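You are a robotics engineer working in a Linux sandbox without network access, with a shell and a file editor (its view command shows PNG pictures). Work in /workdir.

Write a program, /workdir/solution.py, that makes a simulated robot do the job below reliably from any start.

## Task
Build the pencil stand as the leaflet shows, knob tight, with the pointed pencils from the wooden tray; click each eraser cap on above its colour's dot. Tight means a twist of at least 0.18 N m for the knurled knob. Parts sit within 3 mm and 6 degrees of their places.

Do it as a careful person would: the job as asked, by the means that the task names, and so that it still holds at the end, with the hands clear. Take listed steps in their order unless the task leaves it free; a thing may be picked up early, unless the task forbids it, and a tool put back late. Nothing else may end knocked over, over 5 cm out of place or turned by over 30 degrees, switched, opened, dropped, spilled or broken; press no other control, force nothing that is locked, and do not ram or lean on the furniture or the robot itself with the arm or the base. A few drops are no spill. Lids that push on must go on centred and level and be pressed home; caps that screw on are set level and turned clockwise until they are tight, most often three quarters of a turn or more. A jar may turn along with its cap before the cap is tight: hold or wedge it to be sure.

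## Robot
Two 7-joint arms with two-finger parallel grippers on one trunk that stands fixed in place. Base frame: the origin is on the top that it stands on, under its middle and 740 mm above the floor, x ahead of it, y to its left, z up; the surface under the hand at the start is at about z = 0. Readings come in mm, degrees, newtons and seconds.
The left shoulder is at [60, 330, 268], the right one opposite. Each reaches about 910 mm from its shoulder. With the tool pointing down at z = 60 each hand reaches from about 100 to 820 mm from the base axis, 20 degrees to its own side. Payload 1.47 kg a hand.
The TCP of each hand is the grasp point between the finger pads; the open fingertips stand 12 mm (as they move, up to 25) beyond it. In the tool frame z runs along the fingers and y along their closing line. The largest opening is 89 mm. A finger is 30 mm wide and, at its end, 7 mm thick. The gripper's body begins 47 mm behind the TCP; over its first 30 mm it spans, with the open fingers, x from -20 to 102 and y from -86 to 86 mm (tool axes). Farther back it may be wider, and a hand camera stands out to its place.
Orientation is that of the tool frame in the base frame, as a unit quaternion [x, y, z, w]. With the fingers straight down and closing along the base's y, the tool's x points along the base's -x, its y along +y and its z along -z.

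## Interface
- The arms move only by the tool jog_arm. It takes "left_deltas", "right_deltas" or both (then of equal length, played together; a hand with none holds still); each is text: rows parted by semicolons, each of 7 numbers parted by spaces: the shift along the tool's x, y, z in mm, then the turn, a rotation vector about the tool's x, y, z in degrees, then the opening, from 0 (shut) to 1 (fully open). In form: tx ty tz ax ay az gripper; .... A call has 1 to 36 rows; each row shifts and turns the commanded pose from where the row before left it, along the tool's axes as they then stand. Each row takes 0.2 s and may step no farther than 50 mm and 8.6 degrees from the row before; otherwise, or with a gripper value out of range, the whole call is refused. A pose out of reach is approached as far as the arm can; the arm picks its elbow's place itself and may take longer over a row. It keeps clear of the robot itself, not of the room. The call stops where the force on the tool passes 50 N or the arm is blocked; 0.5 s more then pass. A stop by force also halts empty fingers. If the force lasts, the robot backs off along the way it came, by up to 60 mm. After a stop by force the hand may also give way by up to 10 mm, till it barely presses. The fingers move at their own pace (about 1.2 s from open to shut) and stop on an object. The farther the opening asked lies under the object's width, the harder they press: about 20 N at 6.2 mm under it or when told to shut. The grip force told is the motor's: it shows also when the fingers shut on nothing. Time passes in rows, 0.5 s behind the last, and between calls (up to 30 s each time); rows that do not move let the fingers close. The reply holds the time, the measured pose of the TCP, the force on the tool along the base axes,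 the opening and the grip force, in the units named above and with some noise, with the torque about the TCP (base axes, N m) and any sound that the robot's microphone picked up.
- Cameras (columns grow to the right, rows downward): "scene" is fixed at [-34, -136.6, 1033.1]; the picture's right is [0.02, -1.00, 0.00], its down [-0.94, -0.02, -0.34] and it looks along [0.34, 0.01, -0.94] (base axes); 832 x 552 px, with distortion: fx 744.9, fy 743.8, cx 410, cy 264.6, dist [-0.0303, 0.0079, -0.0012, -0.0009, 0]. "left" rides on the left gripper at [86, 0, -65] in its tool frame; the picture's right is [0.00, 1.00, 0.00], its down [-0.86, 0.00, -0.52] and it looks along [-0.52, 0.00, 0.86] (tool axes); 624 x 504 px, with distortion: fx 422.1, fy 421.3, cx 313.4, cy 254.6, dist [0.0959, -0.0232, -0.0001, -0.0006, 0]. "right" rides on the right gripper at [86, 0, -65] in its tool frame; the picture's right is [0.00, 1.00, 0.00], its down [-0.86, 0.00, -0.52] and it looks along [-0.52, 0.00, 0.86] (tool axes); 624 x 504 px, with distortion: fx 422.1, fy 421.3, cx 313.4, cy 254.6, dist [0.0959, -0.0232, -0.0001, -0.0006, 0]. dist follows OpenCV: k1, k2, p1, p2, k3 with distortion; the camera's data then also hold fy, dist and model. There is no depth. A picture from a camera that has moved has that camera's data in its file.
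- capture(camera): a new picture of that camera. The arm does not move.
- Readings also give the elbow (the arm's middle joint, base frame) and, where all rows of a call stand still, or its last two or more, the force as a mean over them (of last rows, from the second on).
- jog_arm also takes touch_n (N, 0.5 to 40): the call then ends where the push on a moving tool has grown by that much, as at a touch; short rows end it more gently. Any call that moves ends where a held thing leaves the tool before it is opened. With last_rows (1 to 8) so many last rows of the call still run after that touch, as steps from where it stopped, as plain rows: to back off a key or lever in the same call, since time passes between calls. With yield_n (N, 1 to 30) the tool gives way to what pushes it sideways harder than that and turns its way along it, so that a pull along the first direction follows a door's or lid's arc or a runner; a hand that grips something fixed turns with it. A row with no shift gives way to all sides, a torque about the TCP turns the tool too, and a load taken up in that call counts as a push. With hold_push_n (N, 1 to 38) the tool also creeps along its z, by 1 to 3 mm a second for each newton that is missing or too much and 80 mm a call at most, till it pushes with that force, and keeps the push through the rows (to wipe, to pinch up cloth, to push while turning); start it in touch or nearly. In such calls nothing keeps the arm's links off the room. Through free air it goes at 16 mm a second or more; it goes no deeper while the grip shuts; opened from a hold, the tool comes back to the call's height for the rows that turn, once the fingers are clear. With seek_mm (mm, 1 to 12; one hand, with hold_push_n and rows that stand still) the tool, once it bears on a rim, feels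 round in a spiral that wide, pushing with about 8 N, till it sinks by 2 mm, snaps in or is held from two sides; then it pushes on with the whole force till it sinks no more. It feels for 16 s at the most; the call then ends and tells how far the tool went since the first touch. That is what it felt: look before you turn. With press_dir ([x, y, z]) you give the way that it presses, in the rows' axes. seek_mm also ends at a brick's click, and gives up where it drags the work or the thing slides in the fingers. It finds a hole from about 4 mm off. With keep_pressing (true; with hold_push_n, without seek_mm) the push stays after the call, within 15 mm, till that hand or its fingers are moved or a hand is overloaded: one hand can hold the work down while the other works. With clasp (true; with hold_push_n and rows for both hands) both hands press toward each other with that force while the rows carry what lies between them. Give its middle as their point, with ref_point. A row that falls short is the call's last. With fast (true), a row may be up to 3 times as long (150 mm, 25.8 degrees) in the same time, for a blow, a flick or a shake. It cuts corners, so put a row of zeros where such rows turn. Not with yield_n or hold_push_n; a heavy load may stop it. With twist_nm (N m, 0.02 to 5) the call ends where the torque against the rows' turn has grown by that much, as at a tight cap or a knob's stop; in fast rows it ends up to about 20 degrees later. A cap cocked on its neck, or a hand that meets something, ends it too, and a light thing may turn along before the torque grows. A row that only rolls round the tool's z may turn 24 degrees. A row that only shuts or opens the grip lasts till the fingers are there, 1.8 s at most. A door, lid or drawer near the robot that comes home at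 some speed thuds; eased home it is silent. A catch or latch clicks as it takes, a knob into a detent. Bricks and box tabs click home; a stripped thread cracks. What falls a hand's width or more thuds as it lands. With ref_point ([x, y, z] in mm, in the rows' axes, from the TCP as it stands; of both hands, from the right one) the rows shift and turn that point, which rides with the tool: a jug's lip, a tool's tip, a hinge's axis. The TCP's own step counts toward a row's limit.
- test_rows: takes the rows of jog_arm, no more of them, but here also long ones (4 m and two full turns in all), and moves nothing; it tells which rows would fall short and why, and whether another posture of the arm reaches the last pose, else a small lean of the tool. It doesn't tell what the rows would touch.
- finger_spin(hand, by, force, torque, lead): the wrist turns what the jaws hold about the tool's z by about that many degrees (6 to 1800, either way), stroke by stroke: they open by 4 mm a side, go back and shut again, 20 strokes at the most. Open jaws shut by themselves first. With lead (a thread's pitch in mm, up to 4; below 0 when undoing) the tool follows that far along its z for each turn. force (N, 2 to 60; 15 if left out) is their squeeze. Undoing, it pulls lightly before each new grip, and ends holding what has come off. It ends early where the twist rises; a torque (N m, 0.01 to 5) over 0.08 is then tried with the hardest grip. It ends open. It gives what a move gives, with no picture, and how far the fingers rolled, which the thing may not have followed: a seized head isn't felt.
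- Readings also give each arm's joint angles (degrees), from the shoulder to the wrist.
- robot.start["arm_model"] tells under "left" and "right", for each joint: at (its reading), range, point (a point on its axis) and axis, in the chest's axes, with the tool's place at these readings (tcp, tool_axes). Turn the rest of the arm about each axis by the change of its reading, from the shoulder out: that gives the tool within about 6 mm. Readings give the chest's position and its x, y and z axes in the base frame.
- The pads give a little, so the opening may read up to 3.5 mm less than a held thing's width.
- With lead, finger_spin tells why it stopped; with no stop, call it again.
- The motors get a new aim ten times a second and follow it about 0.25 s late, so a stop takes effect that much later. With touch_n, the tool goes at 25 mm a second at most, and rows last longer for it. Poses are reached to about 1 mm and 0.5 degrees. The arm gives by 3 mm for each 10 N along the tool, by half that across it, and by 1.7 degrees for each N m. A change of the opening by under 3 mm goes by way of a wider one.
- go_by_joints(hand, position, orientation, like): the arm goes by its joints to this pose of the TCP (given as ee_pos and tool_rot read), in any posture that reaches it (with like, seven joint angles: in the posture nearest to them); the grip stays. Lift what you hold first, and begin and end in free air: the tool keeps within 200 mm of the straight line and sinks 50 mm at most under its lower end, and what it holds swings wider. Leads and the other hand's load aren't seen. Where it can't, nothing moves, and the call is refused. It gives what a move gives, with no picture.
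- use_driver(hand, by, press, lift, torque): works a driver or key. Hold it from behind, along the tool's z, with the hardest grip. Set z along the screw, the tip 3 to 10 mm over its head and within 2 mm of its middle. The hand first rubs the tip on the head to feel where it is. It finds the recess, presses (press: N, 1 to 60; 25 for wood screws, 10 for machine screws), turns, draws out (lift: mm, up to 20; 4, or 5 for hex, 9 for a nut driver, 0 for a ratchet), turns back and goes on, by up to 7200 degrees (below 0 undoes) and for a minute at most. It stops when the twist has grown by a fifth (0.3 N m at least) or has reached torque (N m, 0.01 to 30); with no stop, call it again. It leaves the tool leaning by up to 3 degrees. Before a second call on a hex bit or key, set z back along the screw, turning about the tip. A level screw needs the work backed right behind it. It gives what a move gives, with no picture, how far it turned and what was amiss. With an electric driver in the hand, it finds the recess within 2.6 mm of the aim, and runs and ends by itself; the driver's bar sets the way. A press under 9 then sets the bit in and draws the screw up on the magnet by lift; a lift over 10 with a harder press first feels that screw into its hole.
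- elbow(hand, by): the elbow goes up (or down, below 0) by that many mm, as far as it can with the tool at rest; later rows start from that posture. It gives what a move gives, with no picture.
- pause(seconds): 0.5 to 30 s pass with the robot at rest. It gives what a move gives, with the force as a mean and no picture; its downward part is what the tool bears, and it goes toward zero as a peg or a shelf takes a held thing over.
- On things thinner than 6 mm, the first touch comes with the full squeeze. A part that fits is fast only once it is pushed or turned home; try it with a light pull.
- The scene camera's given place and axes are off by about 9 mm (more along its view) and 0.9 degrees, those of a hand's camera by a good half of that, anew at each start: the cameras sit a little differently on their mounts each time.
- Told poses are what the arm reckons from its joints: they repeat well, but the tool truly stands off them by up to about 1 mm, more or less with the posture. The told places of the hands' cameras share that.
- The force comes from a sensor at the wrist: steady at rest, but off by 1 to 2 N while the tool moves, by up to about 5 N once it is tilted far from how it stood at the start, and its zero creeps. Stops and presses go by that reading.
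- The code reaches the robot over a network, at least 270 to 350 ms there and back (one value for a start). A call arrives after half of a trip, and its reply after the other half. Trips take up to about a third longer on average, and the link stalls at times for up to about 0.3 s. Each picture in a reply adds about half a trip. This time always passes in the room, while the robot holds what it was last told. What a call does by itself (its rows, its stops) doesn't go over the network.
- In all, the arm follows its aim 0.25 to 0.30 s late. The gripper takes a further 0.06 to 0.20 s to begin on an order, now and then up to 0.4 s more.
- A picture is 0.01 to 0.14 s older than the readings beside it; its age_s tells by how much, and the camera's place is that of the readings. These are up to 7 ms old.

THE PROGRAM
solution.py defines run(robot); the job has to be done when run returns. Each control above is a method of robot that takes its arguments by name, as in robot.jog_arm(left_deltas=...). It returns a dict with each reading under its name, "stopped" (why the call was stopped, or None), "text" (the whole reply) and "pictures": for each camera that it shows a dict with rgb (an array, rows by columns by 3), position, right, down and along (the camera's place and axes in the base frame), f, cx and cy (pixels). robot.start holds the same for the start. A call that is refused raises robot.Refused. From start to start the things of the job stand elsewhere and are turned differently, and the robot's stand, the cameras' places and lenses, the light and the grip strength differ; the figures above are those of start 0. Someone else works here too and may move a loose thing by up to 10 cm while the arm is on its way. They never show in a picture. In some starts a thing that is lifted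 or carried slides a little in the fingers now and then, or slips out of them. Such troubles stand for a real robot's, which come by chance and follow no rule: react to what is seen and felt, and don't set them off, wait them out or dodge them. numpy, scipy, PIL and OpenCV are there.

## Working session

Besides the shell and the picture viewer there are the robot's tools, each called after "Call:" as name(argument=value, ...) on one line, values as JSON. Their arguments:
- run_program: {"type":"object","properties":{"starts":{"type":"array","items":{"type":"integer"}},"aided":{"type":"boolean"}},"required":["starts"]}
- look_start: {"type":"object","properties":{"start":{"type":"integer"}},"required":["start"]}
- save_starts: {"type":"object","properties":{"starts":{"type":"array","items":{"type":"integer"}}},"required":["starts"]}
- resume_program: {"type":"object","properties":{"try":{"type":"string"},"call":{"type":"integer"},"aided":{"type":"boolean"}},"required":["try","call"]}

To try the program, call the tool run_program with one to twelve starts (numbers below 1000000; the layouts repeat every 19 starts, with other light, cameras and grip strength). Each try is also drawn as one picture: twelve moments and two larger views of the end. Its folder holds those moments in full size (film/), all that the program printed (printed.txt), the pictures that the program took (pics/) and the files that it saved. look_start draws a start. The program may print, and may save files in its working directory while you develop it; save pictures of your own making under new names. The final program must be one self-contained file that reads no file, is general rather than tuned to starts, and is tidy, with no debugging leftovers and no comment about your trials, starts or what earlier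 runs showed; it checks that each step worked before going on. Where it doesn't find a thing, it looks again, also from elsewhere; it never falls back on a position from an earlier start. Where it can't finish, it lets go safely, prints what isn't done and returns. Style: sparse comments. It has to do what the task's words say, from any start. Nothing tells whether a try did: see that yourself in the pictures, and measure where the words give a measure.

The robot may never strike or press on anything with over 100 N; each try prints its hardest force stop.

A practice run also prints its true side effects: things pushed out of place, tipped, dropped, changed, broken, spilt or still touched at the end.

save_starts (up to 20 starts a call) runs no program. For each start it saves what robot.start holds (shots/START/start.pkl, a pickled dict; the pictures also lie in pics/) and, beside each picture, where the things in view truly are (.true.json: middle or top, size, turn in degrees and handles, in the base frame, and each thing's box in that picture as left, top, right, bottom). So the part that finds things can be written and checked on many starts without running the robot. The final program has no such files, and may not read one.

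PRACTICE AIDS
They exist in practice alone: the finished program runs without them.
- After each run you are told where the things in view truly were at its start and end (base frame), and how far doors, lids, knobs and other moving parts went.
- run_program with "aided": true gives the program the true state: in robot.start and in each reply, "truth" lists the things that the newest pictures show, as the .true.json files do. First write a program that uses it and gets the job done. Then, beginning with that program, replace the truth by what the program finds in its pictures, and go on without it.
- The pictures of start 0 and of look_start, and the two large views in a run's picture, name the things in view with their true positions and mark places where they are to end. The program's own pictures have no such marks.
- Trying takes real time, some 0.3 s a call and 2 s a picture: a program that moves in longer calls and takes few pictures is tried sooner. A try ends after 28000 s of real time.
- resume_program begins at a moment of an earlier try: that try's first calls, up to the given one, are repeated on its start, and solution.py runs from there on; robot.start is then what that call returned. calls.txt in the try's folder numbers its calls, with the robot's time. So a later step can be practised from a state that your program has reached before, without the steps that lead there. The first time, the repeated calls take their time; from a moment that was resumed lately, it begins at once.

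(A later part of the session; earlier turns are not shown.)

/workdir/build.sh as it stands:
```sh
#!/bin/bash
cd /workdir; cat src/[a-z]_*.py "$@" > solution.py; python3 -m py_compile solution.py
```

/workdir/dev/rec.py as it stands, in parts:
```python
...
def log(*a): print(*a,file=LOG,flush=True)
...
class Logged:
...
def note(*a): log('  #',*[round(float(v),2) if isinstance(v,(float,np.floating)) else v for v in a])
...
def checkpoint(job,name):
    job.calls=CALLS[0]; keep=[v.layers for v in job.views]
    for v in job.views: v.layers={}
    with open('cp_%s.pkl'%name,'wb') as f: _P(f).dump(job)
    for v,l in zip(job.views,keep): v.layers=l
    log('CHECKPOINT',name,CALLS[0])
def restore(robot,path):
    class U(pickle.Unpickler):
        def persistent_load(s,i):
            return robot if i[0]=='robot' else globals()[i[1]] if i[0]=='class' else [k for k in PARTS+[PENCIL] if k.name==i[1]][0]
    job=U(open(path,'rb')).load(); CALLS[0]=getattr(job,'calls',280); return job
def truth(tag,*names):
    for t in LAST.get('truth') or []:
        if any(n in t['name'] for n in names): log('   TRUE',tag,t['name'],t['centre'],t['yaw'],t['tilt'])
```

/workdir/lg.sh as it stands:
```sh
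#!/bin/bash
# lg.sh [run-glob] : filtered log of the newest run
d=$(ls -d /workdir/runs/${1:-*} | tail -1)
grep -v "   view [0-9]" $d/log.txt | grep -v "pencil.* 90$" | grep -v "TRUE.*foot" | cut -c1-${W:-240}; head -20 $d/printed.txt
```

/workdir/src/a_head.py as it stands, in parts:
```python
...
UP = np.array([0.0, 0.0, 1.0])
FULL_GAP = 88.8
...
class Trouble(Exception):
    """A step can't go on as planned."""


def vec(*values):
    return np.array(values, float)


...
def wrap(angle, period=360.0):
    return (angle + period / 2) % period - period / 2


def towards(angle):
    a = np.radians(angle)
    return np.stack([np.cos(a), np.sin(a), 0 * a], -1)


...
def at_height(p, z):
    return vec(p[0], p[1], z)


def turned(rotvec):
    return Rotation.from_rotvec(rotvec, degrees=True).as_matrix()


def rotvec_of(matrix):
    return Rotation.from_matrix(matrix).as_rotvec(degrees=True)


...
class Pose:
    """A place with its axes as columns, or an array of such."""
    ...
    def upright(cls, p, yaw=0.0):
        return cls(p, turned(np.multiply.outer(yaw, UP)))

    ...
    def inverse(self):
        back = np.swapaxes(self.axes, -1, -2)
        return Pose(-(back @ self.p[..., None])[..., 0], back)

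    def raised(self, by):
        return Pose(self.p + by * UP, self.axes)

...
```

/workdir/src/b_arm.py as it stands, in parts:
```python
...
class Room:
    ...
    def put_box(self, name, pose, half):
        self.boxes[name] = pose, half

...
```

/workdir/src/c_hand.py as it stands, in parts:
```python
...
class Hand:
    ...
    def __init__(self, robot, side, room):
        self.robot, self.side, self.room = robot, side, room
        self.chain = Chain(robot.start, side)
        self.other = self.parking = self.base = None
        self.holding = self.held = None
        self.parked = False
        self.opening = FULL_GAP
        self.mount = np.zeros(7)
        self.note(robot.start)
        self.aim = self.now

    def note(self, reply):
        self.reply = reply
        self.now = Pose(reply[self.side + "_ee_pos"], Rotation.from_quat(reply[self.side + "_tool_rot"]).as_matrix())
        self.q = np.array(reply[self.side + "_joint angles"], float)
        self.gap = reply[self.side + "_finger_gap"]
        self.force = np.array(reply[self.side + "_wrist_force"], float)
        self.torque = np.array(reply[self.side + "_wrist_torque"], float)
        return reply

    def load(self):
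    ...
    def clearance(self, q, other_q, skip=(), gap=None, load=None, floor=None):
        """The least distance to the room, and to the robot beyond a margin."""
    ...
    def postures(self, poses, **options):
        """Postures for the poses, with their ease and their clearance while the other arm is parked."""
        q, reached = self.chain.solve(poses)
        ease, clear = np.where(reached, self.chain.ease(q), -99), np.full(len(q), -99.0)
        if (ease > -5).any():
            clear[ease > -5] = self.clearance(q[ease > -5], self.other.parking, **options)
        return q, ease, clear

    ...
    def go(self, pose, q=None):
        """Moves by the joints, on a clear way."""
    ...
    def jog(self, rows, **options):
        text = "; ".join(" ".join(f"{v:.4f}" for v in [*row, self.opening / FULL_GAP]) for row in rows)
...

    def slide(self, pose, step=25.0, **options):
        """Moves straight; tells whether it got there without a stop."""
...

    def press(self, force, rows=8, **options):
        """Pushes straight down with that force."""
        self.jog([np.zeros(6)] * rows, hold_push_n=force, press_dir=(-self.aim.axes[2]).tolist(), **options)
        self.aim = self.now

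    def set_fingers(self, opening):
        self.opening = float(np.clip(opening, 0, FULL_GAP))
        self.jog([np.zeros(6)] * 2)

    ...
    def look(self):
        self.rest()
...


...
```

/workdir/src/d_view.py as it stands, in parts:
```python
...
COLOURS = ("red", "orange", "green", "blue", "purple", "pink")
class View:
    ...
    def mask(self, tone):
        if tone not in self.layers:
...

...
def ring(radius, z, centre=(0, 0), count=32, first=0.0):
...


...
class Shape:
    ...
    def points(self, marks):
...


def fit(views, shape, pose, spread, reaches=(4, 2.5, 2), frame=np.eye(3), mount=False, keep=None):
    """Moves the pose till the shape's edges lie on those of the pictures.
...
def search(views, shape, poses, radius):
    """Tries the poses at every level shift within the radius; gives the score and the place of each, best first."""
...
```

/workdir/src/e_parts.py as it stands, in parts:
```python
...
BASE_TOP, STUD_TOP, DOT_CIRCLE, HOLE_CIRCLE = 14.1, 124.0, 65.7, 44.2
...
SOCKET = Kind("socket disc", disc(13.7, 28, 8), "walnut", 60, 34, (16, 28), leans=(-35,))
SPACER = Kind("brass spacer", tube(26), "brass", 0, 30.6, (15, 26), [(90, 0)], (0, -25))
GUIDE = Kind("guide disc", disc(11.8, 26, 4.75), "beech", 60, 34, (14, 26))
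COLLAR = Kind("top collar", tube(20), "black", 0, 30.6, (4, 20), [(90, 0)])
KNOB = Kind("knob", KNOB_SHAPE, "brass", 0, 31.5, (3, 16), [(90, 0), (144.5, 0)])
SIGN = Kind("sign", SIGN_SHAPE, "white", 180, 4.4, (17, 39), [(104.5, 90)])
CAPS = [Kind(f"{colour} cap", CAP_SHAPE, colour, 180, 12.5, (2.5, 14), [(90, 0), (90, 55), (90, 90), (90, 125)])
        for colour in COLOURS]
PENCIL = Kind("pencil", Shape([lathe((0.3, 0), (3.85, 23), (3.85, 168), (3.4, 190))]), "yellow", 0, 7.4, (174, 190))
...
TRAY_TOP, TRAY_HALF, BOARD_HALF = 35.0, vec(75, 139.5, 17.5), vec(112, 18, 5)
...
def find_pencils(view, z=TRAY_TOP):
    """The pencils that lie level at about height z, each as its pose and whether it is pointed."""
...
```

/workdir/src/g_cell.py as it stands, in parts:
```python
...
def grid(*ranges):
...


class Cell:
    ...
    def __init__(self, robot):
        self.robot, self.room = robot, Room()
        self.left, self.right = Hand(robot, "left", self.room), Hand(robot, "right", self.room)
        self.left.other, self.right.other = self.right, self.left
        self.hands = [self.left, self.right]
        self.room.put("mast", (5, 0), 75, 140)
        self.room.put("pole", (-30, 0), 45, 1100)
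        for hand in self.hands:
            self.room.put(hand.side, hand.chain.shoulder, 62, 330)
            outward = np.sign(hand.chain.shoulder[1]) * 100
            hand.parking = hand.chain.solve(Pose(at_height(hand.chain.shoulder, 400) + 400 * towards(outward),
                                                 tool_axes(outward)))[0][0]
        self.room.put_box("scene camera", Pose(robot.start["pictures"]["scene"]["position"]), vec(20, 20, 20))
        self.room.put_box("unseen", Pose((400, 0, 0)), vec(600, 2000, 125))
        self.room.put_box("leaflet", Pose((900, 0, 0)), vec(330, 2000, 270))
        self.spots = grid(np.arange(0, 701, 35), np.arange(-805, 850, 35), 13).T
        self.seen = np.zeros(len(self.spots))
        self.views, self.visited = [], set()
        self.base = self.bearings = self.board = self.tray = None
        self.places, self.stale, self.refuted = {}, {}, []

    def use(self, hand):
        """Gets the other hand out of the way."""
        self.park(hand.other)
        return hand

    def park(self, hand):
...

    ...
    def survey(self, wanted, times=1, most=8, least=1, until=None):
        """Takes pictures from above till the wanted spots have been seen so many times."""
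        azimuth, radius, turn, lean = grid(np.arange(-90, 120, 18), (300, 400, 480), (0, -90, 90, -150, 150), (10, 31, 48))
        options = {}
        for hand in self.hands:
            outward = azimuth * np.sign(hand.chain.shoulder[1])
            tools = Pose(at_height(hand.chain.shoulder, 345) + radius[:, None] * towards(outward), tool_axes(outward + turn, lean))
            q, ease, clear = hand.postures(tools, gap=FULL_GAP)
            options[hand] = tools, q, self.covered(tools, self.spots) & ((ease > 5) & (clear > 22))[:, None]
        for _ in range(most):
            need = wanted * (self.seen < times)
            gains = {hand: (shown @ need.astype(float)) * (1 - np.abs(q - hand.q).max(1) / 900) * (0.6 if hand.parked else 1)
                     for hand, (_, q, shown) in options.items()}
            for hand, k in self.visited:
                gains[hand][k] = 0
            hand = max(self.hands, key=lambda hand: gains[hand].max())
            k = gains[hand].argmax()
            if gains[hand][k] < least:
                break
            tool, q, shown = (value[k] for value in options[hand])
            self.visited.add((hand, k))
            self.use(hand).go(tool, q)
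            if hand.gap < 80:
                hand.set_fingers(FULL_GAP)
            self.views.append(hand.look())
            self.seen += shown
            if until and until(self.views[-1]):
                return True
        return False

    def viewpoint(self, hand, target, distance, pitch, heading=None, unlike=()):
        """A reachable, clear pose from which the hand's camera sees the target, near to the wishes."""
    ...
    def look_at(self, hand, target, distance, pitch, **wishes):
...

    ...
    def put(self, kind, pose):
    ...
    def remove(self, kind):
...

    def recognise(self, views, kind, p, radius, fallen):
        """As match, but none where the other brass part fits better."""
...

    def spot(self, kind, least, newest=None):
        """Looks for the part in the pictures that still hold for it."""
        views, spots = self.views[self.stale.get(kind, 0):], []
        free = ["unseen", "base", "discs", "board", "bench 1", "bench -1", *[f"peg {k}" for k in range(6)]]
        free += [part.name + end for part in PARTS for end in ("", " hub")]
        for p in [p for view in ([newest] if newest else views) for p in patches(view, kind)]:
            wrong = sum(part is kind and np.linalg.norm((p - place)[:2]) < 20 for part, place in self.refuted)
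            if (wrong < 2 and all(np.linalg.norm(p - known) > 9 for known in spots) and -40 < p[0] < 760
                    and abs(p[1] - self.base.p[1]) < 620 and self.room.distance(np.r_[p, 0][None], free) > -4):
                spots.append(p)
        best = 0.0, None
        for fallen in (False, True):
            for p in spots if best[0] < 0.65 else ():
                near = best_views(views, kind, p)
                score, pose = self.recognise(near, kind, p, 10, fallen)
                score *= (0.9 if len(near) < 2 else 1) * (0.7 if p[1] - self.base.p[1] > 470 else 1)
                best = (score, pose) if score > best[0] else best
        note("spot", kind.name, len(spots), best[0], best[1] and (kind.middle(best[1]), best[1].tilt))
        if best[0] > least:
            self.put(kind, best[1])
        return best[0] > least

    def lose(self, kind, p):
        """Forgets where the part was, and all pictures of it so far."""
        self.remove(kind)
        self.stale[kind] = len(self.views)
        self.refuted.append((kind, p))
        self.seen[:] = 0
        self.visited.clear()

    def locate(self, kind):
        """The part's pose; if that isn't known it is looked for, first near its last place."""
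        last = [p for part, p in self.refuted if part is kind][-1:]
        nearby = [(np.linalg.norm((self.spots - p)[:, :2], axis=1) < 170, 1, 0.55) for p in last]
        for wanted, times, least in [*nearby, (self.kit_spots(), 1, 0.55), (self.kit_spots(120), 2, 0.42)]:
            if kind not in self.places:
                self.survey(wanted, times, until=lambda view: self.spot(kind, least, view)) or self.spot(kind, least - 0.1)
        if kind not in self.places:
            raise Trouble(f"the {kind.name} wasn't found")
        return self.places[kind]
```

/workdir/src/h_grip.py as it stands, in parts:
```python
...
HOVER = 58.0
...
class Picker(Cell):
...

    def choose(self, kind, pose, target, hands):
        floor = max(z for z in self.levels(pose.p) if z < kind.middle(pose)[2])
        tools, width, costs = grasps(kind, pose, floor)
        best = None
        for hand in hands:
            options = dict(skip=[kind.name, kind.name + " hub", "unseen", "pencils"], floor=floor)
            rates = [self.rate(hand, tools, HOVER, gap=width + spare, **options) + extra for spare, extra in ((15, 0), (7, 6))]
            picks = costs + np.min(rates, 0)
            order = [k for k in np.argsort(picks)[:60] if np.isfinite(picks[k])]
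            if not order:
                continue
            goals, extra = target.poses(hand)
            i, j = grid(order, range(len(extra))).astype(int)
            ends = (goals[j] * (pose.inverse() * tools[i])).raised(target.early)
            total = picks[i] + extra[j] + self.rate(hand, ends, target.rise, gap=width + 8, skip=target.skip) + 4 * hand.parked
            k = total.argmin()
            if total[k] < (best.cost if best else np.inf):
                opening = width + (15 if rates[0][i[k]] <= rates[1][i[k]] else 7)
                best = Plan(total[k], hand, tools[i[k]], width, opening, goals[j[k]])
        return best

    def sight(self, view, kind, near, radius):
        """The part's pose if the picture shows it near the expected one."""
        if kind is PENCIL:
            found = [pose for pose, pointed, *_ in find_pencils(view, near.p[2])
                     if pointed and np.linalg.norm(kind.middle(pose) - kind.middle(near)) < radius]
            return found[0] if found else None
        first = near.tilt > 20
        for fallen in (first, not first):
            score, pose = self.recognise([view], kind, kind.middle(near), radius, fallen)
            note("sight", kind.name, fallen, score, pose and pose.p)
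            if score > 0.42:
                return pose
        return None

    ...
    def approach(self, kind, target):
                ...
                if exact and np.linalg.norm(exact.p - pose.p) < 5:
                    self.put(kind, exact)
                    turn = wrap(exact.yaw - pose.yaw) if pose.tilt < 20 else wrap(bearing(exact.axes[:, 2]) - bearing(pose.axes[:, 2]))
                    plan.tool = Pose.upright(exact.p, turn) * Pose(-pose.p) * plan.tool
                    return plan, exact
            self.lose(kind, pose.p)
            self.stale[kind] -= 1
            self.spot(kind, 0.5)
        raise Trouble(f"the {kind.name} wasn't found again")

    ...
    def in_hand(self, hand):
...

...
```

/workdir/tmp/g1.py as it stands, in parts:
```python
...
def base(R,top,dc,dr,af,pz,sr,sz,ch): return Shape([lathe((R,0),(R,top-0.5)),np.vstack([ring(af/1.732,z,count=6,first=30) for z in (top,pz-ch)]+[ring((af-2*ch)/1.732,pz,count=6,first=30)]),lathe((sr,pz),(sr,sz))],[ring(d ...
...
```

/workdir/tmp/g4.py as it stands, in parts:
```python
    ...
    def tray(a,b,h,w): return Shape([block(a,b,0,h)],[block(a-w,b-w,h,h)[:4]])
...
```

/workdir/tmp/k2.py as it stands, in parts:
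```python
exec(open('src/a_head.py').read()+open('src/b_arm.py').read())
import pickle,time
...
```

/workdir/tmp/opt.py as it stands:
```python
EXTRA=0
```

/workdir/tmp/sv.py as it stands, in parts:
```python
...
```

```bash
cd /workdir && ./lg.sh;  python3 tmp/sv.py tmp/a.png 3 0.8 runs/013_start0/v_00[2-7]*
```

```text
281 650s slide r {1x[-13.93 -0 9.75 0 0 0 0]} -> [353.0, -51.3, 274.7] F [0.1, -0.4, -0.3] Tz -0.02 gap 6.9 
282 653s slide r {6x[-2.46 -0 1.72 0 0 0 0], touch_n: 10} -> [352.8, -51.8, 256.5] F [0.5, -0.6, -0.1] Tz -0.05 gap 6.9 
  # 50 [358.92 -72.9   66.1 ]
283 654s slide r {2x[-2.46 -0 1.72 0 0 0 0], touch_n: 10} -> [352.9, -51.4, 249.9] F [0.4, -0.6, -0.3] Tz -0.05 gap 6.9 
  # 44 [359.02 -72.5   59.5 ]
284 655s slide r {1x[-2.46 -0 1.72 0 0 0 0], touch_n: 10} -> [352.9, -51.6, 246.7] F [0.4, -0.4, -0.3] Tz -0.04 gap 6.9 
  # 41 [359.02 -72.7   56.3 ]
285 656s slide r {1x[-2.46 -0 1.72 0 0 0 0], touch_n: 10} -> [353.3, -51.8, 245.6] F [0.4, -0.5, 2.3] Tz -0.06 gap 6.9 
  # 38 [359.39 -73.16  55.22]
286 657s slide r {1x[-2.46 -0 1.72 0 0 0 0], touch_n: 10} -> [353.3, -50.8, 245.3] F [0.5, -0.5, 9.1] Tz -0.09 gap 6.9 
  # 35 [360.57 -72.6   55.02]
287 658s slide r {2x[-2.05 -0 1.43 0 0 0 0], touch_n: 10} -> [353.4, -50.0, 243.6] F [0.1, -0.5, 16.0] Tz -0.06 gap 6.9 
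  # 30 [361.46 -72.43  53.42]
288 660s slide r {4x[-2.05 -0 1.43 0 0 0 0], touch_n: 10} -> [353.5, -51.1, 239.4] F [0.2, -0.5, -0.3] Tz -0.03 gap 6.9 stopped in row 4 (right hand): TOUCH
  # 20 [359.31 -72.26  48.99]
  # in hand [-0.55 -0.93  1.21] [ 0.24 -0.52 -0.  ] 0.83 6.9
   TRUE  pointed pencil [357.0, -73.0, 154.0] -75.0 0
291 663s set_fingers r {2x[0 0 0 0 0 0 0.18]} -> [352.6, -51.7, 239.1] F [0.3, 0.0, -0.2] Tz -0.05 gap 15.8 
292 664s slide r {2x[14.33 -0 -10.04 0 0 0 0.18]} -> [352.5, -51.2, 274.6] F [0.4, -0.4, -0.3] Tz -0.05 gap 15.8 
   TRUE end pointed pencil [360.0, -74.0, 113.0] -75.0 2
295 668s look_at/go r [358.9, -180.9, 260.4] [12, -34, 0, 146, 26, 65, 92] -> [358.9, -181.0, 260.7] F [0.2, -0.4, -0.2] Tz 0.02 gap 15.8 
   TRUE end pointed pencil [360.0, -74.0, 113.0] -75.0 2
CHECKPOINT p1 297
298 673s park/go r [357.2, -547.2, 331.5] [-44, -24, 0, 124, 13, 78, 46] -> [357.2, -547.6, 331.6] F [0.2, 0.1, 0.0] Tz 0.02 gap 15.8 
299 676s park/go r [-9.6, -723.9, 400.0] [-100, -14, 0, 103, 0, 91, 0] -> [-8.3, -724.4, 400.2] F [0.4, -0.2, -0.1] Tz -0.01 gap 15.8 
300 678s approach/go l [-10.2, 722.2, 450.4] [-97, -11, -3, 92, 0, 99, 0] -> [-9.9, 722.1, 450.1] F [0.2, -0.2, -0.1] Tz 0.02 gap 38.3 
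301 680s approach/go l [331.7, 674.2, 350.6] [-52, -7, -2, 105, 4, 83, 25] -> [332.4, 673.8, 350.6] F [-0.2, -0.6, 0.8] Tz 0.01 gap 38.3 
302 682s approach/go l [508.9, 364.2, 247.6] [-8, -4, -1, 118, 9, 67, 49] -> [508.7, 363.4, 247.2] F [-0.1, -0.2, 0.4] Tz 0.01 gap 38.3 
303 684s approach/go l [382.1, 40.5, 148.7] [37, 0, 0, 131, 14, 51, 74] -> [381.1, 39.7, 147.9] F [0.1, -0.6, 0.1] Tz -0.03 gap 38.3 
304 685s approach/go l [382.1, 40.5, 98.7] [38, 6, 0, 134, 16, 43, 71] -> [382.0, 40.7, 98.9] F [0.3, -0.5, -0.2] Tz 0.0 gap 38.3 
305 686s approach/set_fingers l {2x[0 0 0 0 0 0 0.31]} -> [382.0, 40.6, 98.9] F [0.2, -0.5, -0.1] Tz -0.01 gap 27.7 
  # sight blue cap False 0.92 [365.63  24.03   0.  ]
  # refined blue cap [365.59  23.72  -0.13] 30.02 0.0 1.0
308 691s approach/go l [365.6, 23.7, 85.0] [45, 6, 0, 136, 0, 38, -15] -> [365.4, 23.6, 84.7] F [-0.1, -0.3, 0.2] Tz 0.01 gap 27.7 
309 692s approach/set_fingers l {2x[0 0 0 0 0 0 0.31]} -> [365.4, 23.5, 84.9] F [0.2, 0.0, 0.1] Tz 0.01 gap 27.7 
  # refined blue cap [365.58  23.67  -0.23] 29.69 0.0 1.0
312 695s grip/slide l {2x[0.02 0.02 14.05 0 0 0.16 0.31]} -> [365.5, 23.6, 56.3] F [0.2, -0.2, 0.0] Tz 0.01 gap 27.7 
313 698s grip/slide l {10x[0 0 3 0 0 0 0.31], touch_n: 5} -> [365.6, 23.5, 27.1] F [0.1, -0.5, 0.3] Tz 0.01 gap 27.7 
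314 700s grip/set_fingers l {2x[0 0 0 0 0 0 0]} -> [365.4, 23.7, 26.8] F [0.2, -0.3, 0.1] Tz 0.01 gap 12.9 
  # gripped 12.9 12.5 [-0.18  0.03 -0.12]
  # in hand [-0.07 -0.18 -0.84] [-0.07  1.31 -0.  ] 0.54 12.9
317 703s take/slide l {3x[0 0 -19.33 0 0 0 0]} -> [364.9, 23.5, 84.5] F [-0.1, -0.4, -0.2] Tz 0.0 gap 12.9 
318 704s go l [364.6, 24.0, 134.5] [42, 0, 3, 133, 0, 47, -15] -> [364.6, 23.8, 135.1] F [0.1, -0.3, 0.4] Tz -0.01 gap 12.9 
319 706s go l [372.5, -33.4, 271.0] [48, 0, 2, 109, 0, 70, 19] -> [371.9, -33.9, 270.7] F [0.1, -0.2, -0.2] Tz 0.0 gap 12.9 
320 708s go l [358.4, -72.9, 314.0] [54, 4, 0, 98, 0, 78, 54] -> [357.9, -73.2, 314.1] F [0.1, -0.3, -0.1] Tz 0.0 gap 12.9 
321 709s go l [358.4, -72.9, 264.0] [54, 5, 0, 105, 0, 70, 54] -> [358.6, -72.3, 263.7] F [-0.1, -0.1, -0.3] Tz -0.01 gap 12.9 
  # in hand [-0.46  0.09 -0.77] [ 0.16  0.6  -0.39] 1.0 12.9
   TRUE over pointed pencil [360.0, -74.0, 113.0] -75.0 2
   TRUE over eraser cap [528.0, 176.0, 13.0] 4.0 0
   TRUE over eraser cap [479.0, 80.0, 23.0] 52.0 0
   TRUE over eraser cap [388.0, 272.0, 13.0] 38.0 0
   TRUE over eraser cap [358.0, -73.0, 251.0] 91.0 0
   TRUE over eraser cap [194.0, 101.0, 13.0] -139.0 0
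   TRUE over eraser cap [182.0, 246.0, 13.0] 27.0 0
CHECKPOINT cap 323
```

View /workdir/tmp/a.png

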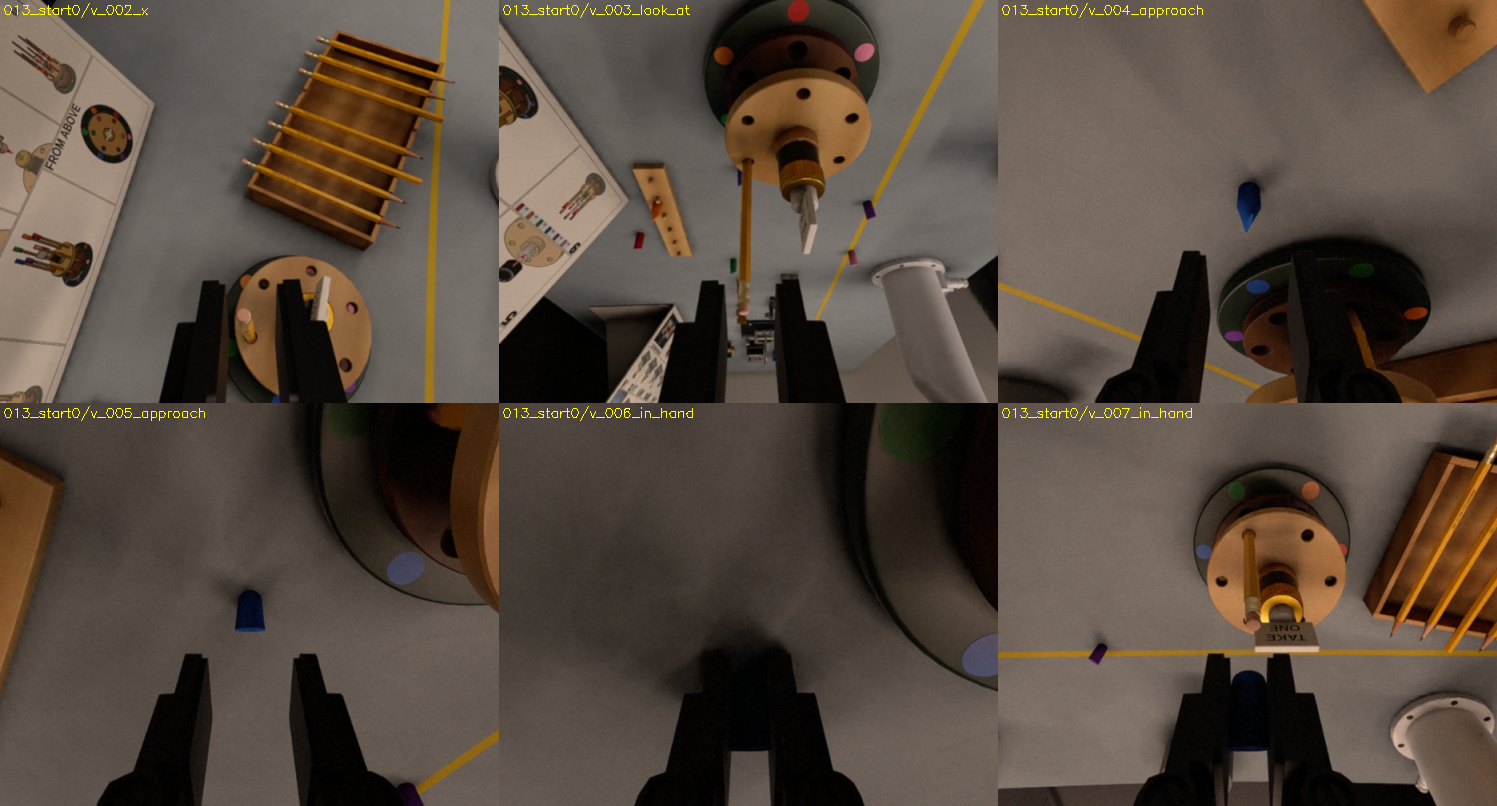

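```bash
cd /workdir && cat > dev/t1.py <<'E'

def run(robot):
    robot=Logged(robot)
    try:
        job=restore(robot,'/workdir/runs/013_start0/cp_cap.pkl')
        hand=job.left
        goal=hand.aim.raised(-45)*hand.held
        view=hand.look()
        p0=Pose(at_height(goal.p,17.5))
        tries=[Pose(p0.p,turned(vec(a,b,0))) for a in np.arange(-3,3.1,.5) for b in np.arange(-3,3.1,.5)]
        sc,p=search([view],PENCIL.shape,tries,0.1)[0]
        p,sup=fit([view],PENCIL.shape,p,(1,1,.3,1,1,0),keep=lambda v,pts:pts[:,2]>85)
        top=p(190*UP); note(sc,sup,p.p,p.tilt,top)
        tool=Pose(top-14*UP,goal.axes)*hand.held.inverse()
        hand.slide(tool.raised(19))
        for z in (16,14,12,10,8,6,4,2,0,-2,-4):
            ok=hand.slide(tool.raised(z),step=1,touch_n=12); note(z,(hand.now*hand.held).p-top)
            if not ok: break
        job.in_hand(hand); truth('','pencil','cap')
        for f in (8,14,20):
            hand.press(f); note('pressed',(hand.now*hand.held).p-top)
        hand.set_fingers(22); hand.holding=None; hand.slide(hand.aim.raised(45)); hand.look(); truth('end','pencil','cap')
    except Exception:
        traceback.print_exc(file=LOG); traceback.print_exc()
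E
./build.sh dev/rec.py dev/t1.py
```

```text
(no output)
```

Call:
resume_program(try="013_start0", call=323, aided=true)

```text
start 0: the program ran to its end; ended at 742 s after 23 calls; force stops 0; side effects: none; picture: runs/014_start0/film.png
truly, at the start (base frame, mm): socket disc middle [285.0, 70.0, 14.0], turned -90.0 degrees; brass spacer middle [513.0, 287.0, 13.0], turned 114.0 degrees; guide disc middle [285.0, 210.0, 13.0], turned -90.0 degrees; top collar middle [482.0, -28.0, 10.0], turned -11.0 degrees; pointed pencil middle [325.0, -241.0, 35.0], turned 168.0 degrees; pointed pencil middle [320.0, -272.0, 35.0], turned -12.0 degrees; pointed pencil middle [306.0, -335.0, 35.0], turned 168.0 degrees; pointed pencil middle [298.0, -366.0, 35.0], turned 168.0 degrees; pointed pencil middle [286.0, -429.0, 34.0], turned -12.0 degrees; pointed pencil middle [275.0, -459.0, 35.0], turned 168.0 degrees; knurled knob middle [394.0, 180.0, 13.0], turned 48.0 degrees; small sign middle [119.0, 205.0, 20.0], turned -41.0 degrees; eraser cap middle [528.0, 176.0, 13.0], turned 4.0 degrees; eraser cap middle [479.0, 80.0, 23.0], turned 52.0 degrees; eraser cap middle [388.0, 272.0, 13.0], turned 38.0 degrees; eraser cap middle [365.0, 24.0, 13.0], turned 30.0 degrees
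truly, at the end (base frame, mm): socket disc middle [320.0, -95.0, 28.0], turned -90.0 degrees; guide disc middle [320.0, -95.0, 81.0], turned -90.0 degrees; top collar middle [321.0, -95.0, 104.0], turned -26.0 degrees; pointed pencil middle [325.0, -241.0, 35.0], turned 170.0 degrees; pointed pencil middle [320.0, -272.0, 35.0], turned -12.0 degrees; pointed pencil middle [306.0, -335.0, 35.0], turned 169.0 degrees; pointed pencil middle [361.0, -74.0, 113.0], turned -76.0 degrees; pointed pencil middle [286.0, -429.0, 34.0], turned -12.0 degrees; pointed pencil middle [275.0, -459.0, 35.0], turned 170.0 degrees; knurled knob middle [320.0, -95.0, 126.0], turned 18.0 degrees; small sign middle [320.0, -95.0, 150.0], turned 90.0 degrees; eraser cap middle [528.0, 176.0, 13.0], turned 4.0 degrees; eraser cap middle [479.0, 80.0, 23.0], turned 52.0 degrees; eraser cap middle [388.0, 272.0, 13.0], turned 38.0 degrees; eraser cap middle [364.0, -76.0, 210.0], turned 90.0 degrees; eraser cap middle [194.0, 101.0, 13.0], turned -139.0 degrees
```

```bash
cd /workdir && ./lg.sh | grep -v "cap.*[12]3.0\]"
```

```text
  # 0.54 0.77 [358.49 -71.79  17.54] 1.77 [363.5  -74.87 207.45]
326 714s slide l {2x[2.47 1.01 12.28 0 0 0 0]} -> [363.3, -74.6, 239.0] F [-0.1, -0.2, 0.0] Tz 0.0 gap 12.9 
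327 715s slide l {3x[0 0 1 0 0 0 0], touch_n: 12} -> [363.2, -74.6, 236.7] F [0.1, -0.4, 0.1] Tz 0.01 gap 12.9 
  # 16 [-0.19  0.22  2.22]
328 716s slide l {2x[0 0 1 0 0 0 0], touch_n: 12} -> [363.2, -74.7, 234.4] F [-0.1, -0.4, 0.1] Tz 0.01 gap 12.9 
  # 14 [-0.19  0.12 -0.08]
329 718s slide l {2x[0 0 1 0 0 0 0], touch_n: 12} -> [363.3, -74.9, 232.4] F [-0.1, -0.3, 0.0] Tz 0.01 gap 12.9 
  # 12 [-0.09 -0.08 -2.08]
330 719s slide l {2x[0 0 1 0 0 0 0], touch_n: 12} -> [363.6, -75.1, 230.2] F [-0.1, -0.1, 0.0] Tz 0.01 gap 12.9 
  # 10 [ 0.21 -0.28 -4.28]
331 720s slide l {2x[0 0 1 0 0 0 0], touch_n: 12} -> [363.5, -75.2, 228.3] F [0.1, -0.3, 0.0] Tz 0.02 gap 12.9 
  # 8 [ 0.11 -0.38 -6.18]
332 722s slide l {2x[0 0 1 0 0 0 0], touch_n: 12} -> [363.3, -75.0, 226.5] F [0.0, -0.3, 0.0] Tz 0.01 gap 12.9 
  # 6 [-0.09 -0.18 -7.98]
333 723s slide l {2x[0 0 1 0 0 0 0], touch_n: 12} -> [363.7, -75.6, 224.2] F [-0.1, -0.3, 0.4] Tz 0.01 gap 12.9 
  # 4 [  0.31  -0.78 -10.28]
334 724s slide l {2x[0 0 1 0 0 0 0], touch_n: 12} -> [363.5, -74.5, 223.0] F [-0.3, -0.5, 2.1] Tz 0.01 gap 12.9  | heard: snap
  # 2 [  0.06   0.26 -11.48]
335 725s slide l {2x[0 0 1 0 0 0 0], touch_n: 12} -> [363.7, -74.7, 222.9] F [-0.6, -0.1, 4.1] Tz 0.02 gap 12.9 
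  # 0 [  0.21   0.12 -11.58]
336 726s slide l {2x[0 0 1 0 0 0 0], touch_n: 12} -> [364.0, -75.2, 222.8] F [-1.0, 0.4, 6.7] Tz 0.01 gap 12.9 
  # -2 [  0.56  -0.44 -11.68]
337 728s slide l {2x[0 0 1 0 0 0 0], touch_n: 12} -> [364.1, -75.3, 222.7] F [-0.8, 0.6, 9.4] Tz 0.01 gap 12.9 
  # -4 [  0.77  -0.59 -11.78]
  # in hand [-0.8   0.09 -0.46] [ 0.25  0.39 -0.46] 1.0 12.9
   TRUE  pointed pencil [361.0, -74.0, 113.0] -75.0 2
   TRUE  eraser cap [364.0, -76.0, 210.0] 90.0 1
340 732s press l {8x[0 0 0 0 0 0 0], hold_push_n: 8, press_dir: [-0.0, -0.0, 1.0]} -> [364.2, -75.2, 222.7] F [-0.5, 0.0, 8.2] Tz 0.01 gap 12.9 
  # pressed [  0.87  -0.49 -11.78]
341 734s press l {8x[0 0 0 0 0 0 0], hold_push_n: 14, press_dir: [-0.0, -0.0, 1.0]} -> [365.3, -76.3, 222.7] F [-1.0, 1.1, 14.5] Tz 0.02 gap 12.9 
  # pressed [  2.08  -1.59 -11.77]
342 737s press l {8x[0 0 0 0 0 0 0], hold_push_n: 20, press_dir: [-0.0, -0.0, 1.0]} -> [366.0, -76.4, 213.5] F [-0.6, 1.6, 16.6] Tz 0.0 gap 12.9 
  # pressed [  2.83  -1.64 -20.97]
343 739s set_fingers l {2x[0 0 0 0 0 0 0.25]} -> [365.4, -75.7, 213.5] F [0.0, -0.2, 0.1] Tz 0.01 gap 21.4 
344 740s slide l {2x[0.18 0.09 -22.5 0 0 0 0.25]} -> [363.0, -74.8, 248.2] F [-0.1, -0.2, -0.1] Tz 0.02 gap 21.4 
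   TRUE end pointed pencil [361.0, -74.0, 113.0] -76.0 2
   TRUE end eraser cap [364.0, -76.0, 210.0] 90.0 2
```

```bash
cd /workdir && python3 - <<'E'
s=open('src/a_head.py').read()
s=s.replace('''    """A step can't go on as planned."""
''','''    """A step can't go on as planned."""


class Dropped(Trouble):
    """The held part has left the fingers."""
''')
open('src/a_head.py','w').write(s)

s=open('src/c_hand.py').read()
s=s.replace('''        self.holding = self.held = None
''','''        self.holding = self.held = self.grip_gap = None
''')
s=s.replace('''        self.torque = np.array(reply[self.side + "_wrist_torque"], float)
        return reply
''','''        if self.holding and self.gap < self.grip_gap - min(4, self.grip_gap / 2):
            self.aim = self.now
            raise Dropped(f"the {self.holding.name} slipped out")
        return reply
''')
s=s.replace("def note(self, reply):","def read(self, reply):").replace("self.note(","self.read(")
s=s.replace('''        """Postures for the poses, with their ease and their clearance while the other arm is parked."""''',
'''        """Postures for the poses, with their ease and their clearance; the other arm gives way if it is empty."""''')
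s=s.replace('''            clear[ease > -5] = self.clearance(q[ease > -5], self.other.parking, **options)''',
'''            clear[ease > -5] = self.clearance(q[ease > -5], self.other.q if self.other.holding else self.other.parking, **options)''')
s=s.replace('''    def press(self, force, rows=8, **options):
        """Pushes straight down with that force."""
        self.jog([np.zeros(6)] * rows, hold_push_n=force, press_dir=(-self.aim.axes[2]).tolist(), **options)
        self.aim = self.now
''','''    def press(self, force):
        """Pushes straight down with that force."""
        self.jog([np.zeros(6)] * 6, hold_push_n=force, press_dir=(-self.aim.axes[2]).tolist())
        self.aim = self.now

    def part(self):
        return self.now * self.held

    def heard(self):
        return any(sound in self.reply["text"] for sound in ("snap", "click"))
''')
s=s.replace('''        self.opening = float(np.clip(opening, 0, FULL_GAP))
        self.jog([np.zeros(6)] * 2)''','''        if abs(opening - self.opening) > 0.5:
            self.opening = float(np.clip(opening, 0, FULL_GAP))
            self.jog([np.zeros(6)] * 2)''')
open('src/c_hand.py','w').write(s)

s=open('src/g_cell.py').read()
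s=s.replace('''        """Gets the other hand out of the way."""
        self.park(hand.other)
''','''        """Gets the other hand out of the way, unless it holds a part."""
        if not hand.other.holding:
            self.park(hand.other)
''')
s=s.replace('''            if hand.gap < 80:
                hand.set_fingers(FULL_GAP)
''','''            hand.set_fingers(FULL_GAP)
''')
s=s.replace('''        views, spots = self.views[self.stale.get(kind, 0):], []
        free =''','''        views, spots = self.views[self.stale.get(kind, 0):], []
        if kind is PENCIL:
            return self.spot_pencil([newest] if newest else views[::-1])
        free =''')
s=s.replace('''    def lose(self, kind, p):''','''    def pointed_pencils(self, view):
        """Those that lie in the tray or on the table."""
        def over_tray(pose):
            return bool(self.tray) and (np.abs(self.tray.inverse()(PENCIL.middle(pose))) < TRAY_HALF)[:2].all()

        return [pose for z in (TRAY_TOP, PENCIL.radius) for pose, pointed, *_ in find_pencils(view, z)
                if pointed and over_tray(pose) == (z == TRAY_TOP)]

    def spot_pencil(self, views):
        for view in views:
            for pose in self.pointed_pencils(view) if view.mask("yellow").sum() > 600 else ():
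                if all(np.linalg.norm(PENCIL.middle(pose) - p) > 12 or self.views.index(view) >= when for p, when in self.taken):
                    self.put(PENCIL, pose)
                    return True
        return False

    def lose(self, kind, p):''')
s=s.replace("self.places, self.stale, self.refuted = {}, {}, []","self.places, self.stale, self.refuted, self.taken = {}, {}, [], []")
s=s.replace('''        last = [p for part, p in self.refuted if part is kind][-1:]
''','''        if kind not in self.places:
            self.spot(kind, 0.45)
        last = [p for part, p in self.refuted if part is kind][-1:]
''')
open('src/g_cell.py','w').write(s)

s=open('src/h_grip.py').read()
a=s.index('    def sight(')
s=s[:a]+'''    def sight(self, view, kind, near):
        """The part's pose if the picture shows it near the expected one."""
        middle = kind.middle(near)
        if kind is PENCIL:
            return next((pose for pose in self.pointed_pencils(view) if np.linalg.norm(kind.middle(pose) - middle) < 14), None)
        for fallen in (near.tilt > 20, near.tilt <= 20):
            score, pose = self.recognise([view], kind, middle, 14, fallen)
            note("sight", kind.name, fallen, score, pose and pose.p)
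            if score > 0.42:
                return pose
        return None

    def refine(self, views, kind, pose):
        spin = 8 if kind.period or pose.tilt > 20 else 0
        pose, support = fit(views, kind.shape, pose, (3, 3, 0.4 * len(views) ** 2, 0, 0, spin), reaches=(6, 3, 2))
        note("refined", kind.name, kind.middle(pose), pose.yaw, pose.tilt, support); truth("", kind, pose)
        return pose if support > 0.3 else None

    def approach(self, kind, seat):
        """Brings a hand over the part, looking at it from two sides; gives the plan and the part's pose."""
        hands = self.hands
        for _ in range(5):
            pose = self.locate(kind)
            plan = self.choose(kind, pose, seat, hands) or self.choose(kind, pose, seat, self.hands)
            if not plan:
                return None, pose
            hand, hands = plan.hand, [plan.hand]
            distance, pitch = (260, 14) if kind is PENCIL else (170 + 1.5 * kind.radius, 42)
            self.use(hand).go(*self.viewpoint(hand, kind.middle(pose), distance, pitch, unlike=[plan.tool]))
            hand.set_fingers(plan.opening)
            self.views.append(hand.look())
            seen = self.sight(self.views[-1], kind, pose)
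            if seen:
                pose = self.refine(self.views[-1:], kind, seen) or seen
                self.put(kind, pose)
                plan = self.choose(kind, pose, seat, hands)
                if not plan:
                    continue
                hand.go(plan.tool.raised(HOVER))
                hand.set_fingers(plan.opening)
                self.views.append(hand.look())
                exact = self.refine(self.views[-2:], kind, pose)
                if exact and np.linalg.norm(exact.p - pose.p) < 5:
                    self.put(kind, exact)
                    plan.tool = exact * pose.inverse() * plan.tool
                    return plan, exact
            self.lose(kind, kind.middle(pose))
            self.stale[kind] -= 1
        raise Trouble(f"the {kind.name} wasn't found again")

    def grip(self, plan, kind, pose):
        """Goes down from above the part and closes on it; tells whether the hand holds it."""
        hand = plan.hand
        clear = max(kind.height if pose.tilt < 20 else 0, 12) + 4
        if hand.slide(plan.tool.raised(clear)) and hand.slide(plan.tool, step=3, touch_n=5):
            hand.set_fingers(0)
            note("gripped", hand.gap, plan.width, hand.now.p - plan.tool.p)
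            if -min(4, plan.width / 2) < hand.gap - plan.width < 2:
                hand.holding, hand.grip_gap = kind, hand.gap
                hand.held = Pose((hand.now.inverse() * pose).p * (1, 0, 1), (plan.tool.inverse() * pose).axes)
                self.remove(kind)
                if kind is PENCIL:
                    self.taken.append((kind.middle(pose), len(self.views)))
                return True
            hand.set_fingers(plan.opening)
        hand.slide(plan.tool.raised(HOVER))
        return False

    def regard(self, hand):
        """Takes a picture and corrects where the part sits in the fingers."""
        view, kind = hand.look(), hand.holding
        pose, support = fit([view], kind.shape, hand.part(), (3, 1, 3, 1, 4, 1 if kind.period else 0),
                            reaches=(10, 5, 2.5, 2), frame=hand.now.axes)
        held = hand.now.inverse() * pose
        note("in hand", held.p - hand.held.p, rotvec_of(held.axes @ hand.held.axes.T), support, hand.gap)
        truth("held", kind, hand.part(), hand)
        return view

    def take(self, kind, seat):
        for _ in range(4):
            plan, pose = self.approach(kind, seat)
            if not plan:
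                raise Trouble(f"no hand can take the {kind.name}")
            if self.grip(plan, kind, pose):
                plan.hand.slide(plan.tool.raised(HOVER))
                self.regard(plan.hand)
                return plan
        raise Trouble(f"the {kind.name} couldn't be gripped")

    def release(self, hand, rise):
        hand.holding = None
        hand.set_fingers(hand.gap + 8)
        hand.slide(hand.aim.raised(rise))
'''
s=s.replace("def choose(self, kind, pose, target, hands):","def choose(self, kind, pose, seat, hands):")
s=s.replace("goals, extra = target.poses(hand)","goals, extra = seat.poses(hand)")
s=s.replace("ends = (goals[j] * (pose.inverse() * tools[i])).raised(target.early)","ends = goals[j] * (pose.inverse() * tools[i])")
s=s.replace("target.rise, gap=width + 8, skip=target.skip)","seat.rise, gap=width + 8, skip=seat.skip)")
open('src/h_grip.py','w').write(s)
E
cat > src/j_job.py <<'E'


# ---------------------------------------------------------------- the job

PECKS = np.vstack([np.zeros(3), ring(1.3, 0, count=6)[[0, 3, 1, 4, 2, 5]], ring(2.4, 0, count=9, first=20)])
GUIDE_TOP, PENCIL_FOOT, CAP_DEPTH = 80.0, 17.5, 11.6
TIGHT = 0.27


class Seat:
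    """A place on the stand, with the turns that a part may have there; it enters from that far above."""

    def __init__(self, cell, place, spins, entry, skip=(), costs=0.0):
        self.cell, self.place, self.spins, self.entry = cell, place, np.array(spins, float), entry
        self.costs, self.rise = costs + 0 * self.spins, entry + 26
        self.skip = ["unseen", "base", "discs", *skip]

    def poses(self, hand):
        return self.cell.base_for(hand) * Pose.upright(np.tile(self.place, (len(self.spins), 1)), self.spins), self.costs


class Builder(Picker):
    """The leaflet's steps."""

    def __init__(self, robot):
        super().__init__(robot)
        self.holes, self.pencils = {}, {}

    def base_for(self, hand):
        return hand.base or self.base

    def mount(self, kind, seat, insert):
        """Brings the part to its seat and inserts it, till that has worked."""
        for _ in range(5):
            try:
                plan = self.take(kind, seat)
                hand = plan.hand
                for _ in range(3):
                    hand.go((plan.goal * hand.held.inverse()).raised(seat.rise))
                    if insert(hand, plan.goal, self.regard(hand)):
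                        return hand
                    hand.slide((plan.goal * hand.held.inverse()).raised(seat.rise))
                raise Trouble(f"the {kind.name} doesn't go on")
            except Dropped:
                hand = next(hand for hand in self.hands if hand.holding)
                hand.holding = None
                note("DROPPED", hand.now.p)
                self.lose(kind, kind.middle(hand.part()))
        raise Trouble(f"the {kind.name} keeps slipping out")

    def lower(self, hand, goal, entry, home, force, stuck=None):
        """Lowers the held part till it touches less than home above its goal; off a rim it tries again beside."""
        tool = goal * hand.held.inverse()
        hand.slide(tool.raised(entry + 4))
        tool.p += at_height(goal.p - hand.part().p, 0)
        height = entry + 1
        for offset in PECKS:
            aside = Pose(tool.p + offset, tool.axes)
            hand.slide(aside.raised(height + 3))
            hand.slide(aside.raised(-4), step=3 if height > 20 else 2, touch_n=force)
            height = hand.part().p[2] - goal.p[2]
            note("lowered", offset, hand.part().p - goal.p)
            if height < home:
                return True
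            if stuck and height > stuck:
                return False
            hand.slide(hand.aim.raised(3))
        return False

    def check(self, view, kind, goal):
        pose, support = fit([view], kind.shape, goal, (0.7, 0.7, 3, 0, 0, 3 if kind.period else 0), reaches=(6, 3, 2))
        note("check", kind.name, pose.p - goal.p, wrap(pose.yaw - goal.yaw), support); truth("placed", kind, goal)
        return pose

    def stack(self, kind, z):
        def insert(hand, goal, _):
            if not self.lower(hand, goal, STUD_TOP - z, 7, 5):
                return False
            self.release(hand, STUD_TOP + 15 - z)
            self.check(hand.look(), kind, goal)
            return True

        self.mount(kind, Seat(self, z * UP, np.arange(0, 360, kind.period or 15), STUD_TOP - z, ["post"]), insert)
        if kind.radius > 50:
            self.room.put("discs", self.base.p, 57, z + 14)
        self.room.put("post", self.base.p, 16, STUD_TOP)

    def screw_knob(self):
        def insert(hand, goal, _):
            if not self.lower(hand, goal, 10, 9.2, 5):
                return False
            hand.holding = None
            for _ in range(3):
                reply = hand.read(self.robot.finger_spin(hand=hand.side, by=1440, force=15, torque=TIGHT, lead=1.25))
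                hand.aim, hand.opening = hand.now, hand.gap
                if "twist" in (reply["stopped"] or ""):
                    break
            hand.slide(hand.aim.raised(45))
            self.check(hand.look(), KNOB, goal)
            return True

        self.mount(KNOB, Seat(self, 114 * UP, np.arange(0, 360, 15), 10, ["post"]), insert)
        self.room.put("post", self.base.p, 16, 130)
        self.room.put("pin", self.base.p, 4, 139)

    def push_sign(self):
        def insert(hand, goal, _):
            if not self.lower(hand, goal, 9, 4, 6):
                return False
            hand.press(8)
            self.release(hand, 50)
            self.check(hand.look(), SIGN, goal)
            return True

        self.mount(SIGN, Seat(self, 130 * UP, (0, 180), 9, ["post", "pin"]), insert)
        self.room.put_box("pin", self.base.raised(85), vec(19, 3, 85))

    def measure_guide(self):
        hand, views = self.right, []
        for _ in range(2):
            views.append(self.look_at(hand, self.base.p + GUIDE_TOP * UP, 250, 25, unlike=[view.tool for view in views]))
        pose, support = fit(views, GUIDE.shape, self.base_for(hand).raised(68), (1, 1, 0.7, 0, 0, 3), reaches=(6, 3, 2))
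        guide = self.base_for(hand).inverse() * pose
        note("guide", guide.p, guide.yaw, support)
        self.holes = {colour: at_height(guide(HOLE_CIRCLE * towards(angle)), PENCIL_FOOT) for colour, angle in self.bearings.items()}

    def stand_pencil(self, colour):
        def insert(hand, goal, _):
            if not self.lower(hand, goal, GUIDE_TOP - PENCIL_FOOT, 7, 2.5, stuck=55):
                return False
            self.release(hand, 35)
            hand.look(); truth("placed", PENCIL, goal)
            return True

        self.mount(PENCIL, Seat(self, self.holes[colour], np.arange(0, 360, 15), GUIDE_TOP - PENCIL_FOOT), insert)
        self.room.put(f"{colour} pencil", self.base(self.holes[colour]), 8, PENCIL_FOOT + PENCIL.height + 2)

    def find_top(self, view, colour):
        foot = self.base_for(view.hand)(self.holes[colour])
        leans = [Pose(foot, turned(lean)) for lean in grid(np.arange(-3, 3.1, 0.5), np.arange(-3, 3.1, 0.5), 0).T]
        score, pose = search([view], PENCIL.shape, leans, 0)[0]
        pose, support = fit([view], PENCIL.shape, pose, (1, 1, 0.3, 1, 1, 0), keep=lambda _, points: points[:, 2] > GUIDE_TOP + 5)
        note("top", score, support, pose.p - foot, pose.tilt, pose(UP * PENCIL.height) - foot); truth("", PENCIL, pose)
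        return pose

    def click_cap(self, kind):
        def insert(hand, goal, view):
            top = self.find_top(view, kind.tone)(UP * (PENCIL.height - CAP_DEPTH))
            goal = Pose(top, goal.axes)
            if not self.lower(hand, goal, CAP_DEPTH, 4, 6):
                return False
            if not hand.heard():
                hand.press(9)
            self.release(hand, 45)
            self.check(hand.look(), kind, goal)
            return True

        place, spins = self.holes[kind.tone] + UP * (PENCIL.height - CAP_DEPTH), np.arange(0, 360, 15)
        self.mount(kind, Seat(self, place, spins, CAP_DEPTH, [f"{kind.tone} pencil"], 12.0 * (spins % 180 != 0)), insert)
        self.room.put(f"{kind.tone} pencil", self.base(place), 11, place[2] + kind.height + 2)

    def steps(self):
        """Each step's name, with the function and the arguments that do it."""
        yield "finding the kit", self.explore
        for kind, z in ((SOCKET, BASE_TOP), (SPACER, 42.0), (GUIDE, 68.0), (COLLAR, 94.0)):
            yield f"the {kind.name}", self.stack, kind, z
        yield "the knob", self.screw_knob
        yield "the sign", self.push_sign
        yield "measuring the guide disc", self.measure_guide
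        for colour in sorted(COLOURS, key=lambda colour: -np.linalg.norm(self.base(self.holes[colour]) - self.right.chain.shoulder)):
            yield f"the {colour} pencil", self.stand_pencil, colour
        for kind in CAPS:
            yield f"the {kind.name}", self.click_cap, kind
E
python3 - <<'E'
s=open('/workdir/dev/rec.py').read()
a=s.index('def truth(')
s=s[:a]+'''def truth(tag,kind,pose,hand=None):
    word={'knob':'knob','sign':'sign','pencil':'pointed'}.get(kind.name,'cap' if kind in CAPS else kind.name)
    c=[t for t in LAST.get('truth') or [] if word in t['name']]
    if c:
        m=kind.middle(pose); t=min(c,key=lambda t:np.linalg.norm(t['centre']-m)); d=t['centre']-m
        log('   TRUE',tag,kind.name,t['centre'],'yaw',t['yaw'],'tilt',t['tilt'],'err',np.round(d,1),*(['tool',np.round(d@hand.now.axes,1),'SLIP' if np.linalg.norm(d)>2 else ''] if hand else []))
'''
open('/workdir/dev/rec.py','w').write(s)
E
cat > dev/full.py <<'E'

def run(robot):
    robot=Logged(robot); t0=time.time()
    try:
        job=restore(robot,RESUME) if RESUME else Builder(robot)
        for n,(name,step,*args) in enumerate(job.steps()):
            if n<getattr(job,'done',0): continue
            log('STEP',n,name,'real %.0f cpu %.0f'%(time.time()-t0,time.process_time()))
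            step(*args); job.done=n+1; checkpoint(job,str(n+1))
            if n+1==STOP: break
        for h in job.hands: job.park(h)
        log('FINISHED real %.0f cpu %.0f'%(time.time()-t0,time.process_time()))
    except Exception:
        traceback.print_exc(file=LOG); traceback.print_exc()
E
cat > mk.sh <<'E'
#!/bin/bash
# mk.sh [checkpoint] [stop]
cd /workdir; printf "\nRESUME='%s'; STOP=%s\n" "$1" "${2:-99}" > tmp/opt.py; ./build.sh dev/rec.py tmp/opt.py dev/full.py
E
chmod +x mk.sh; ./mk.sh
```

```text
(no output)
```

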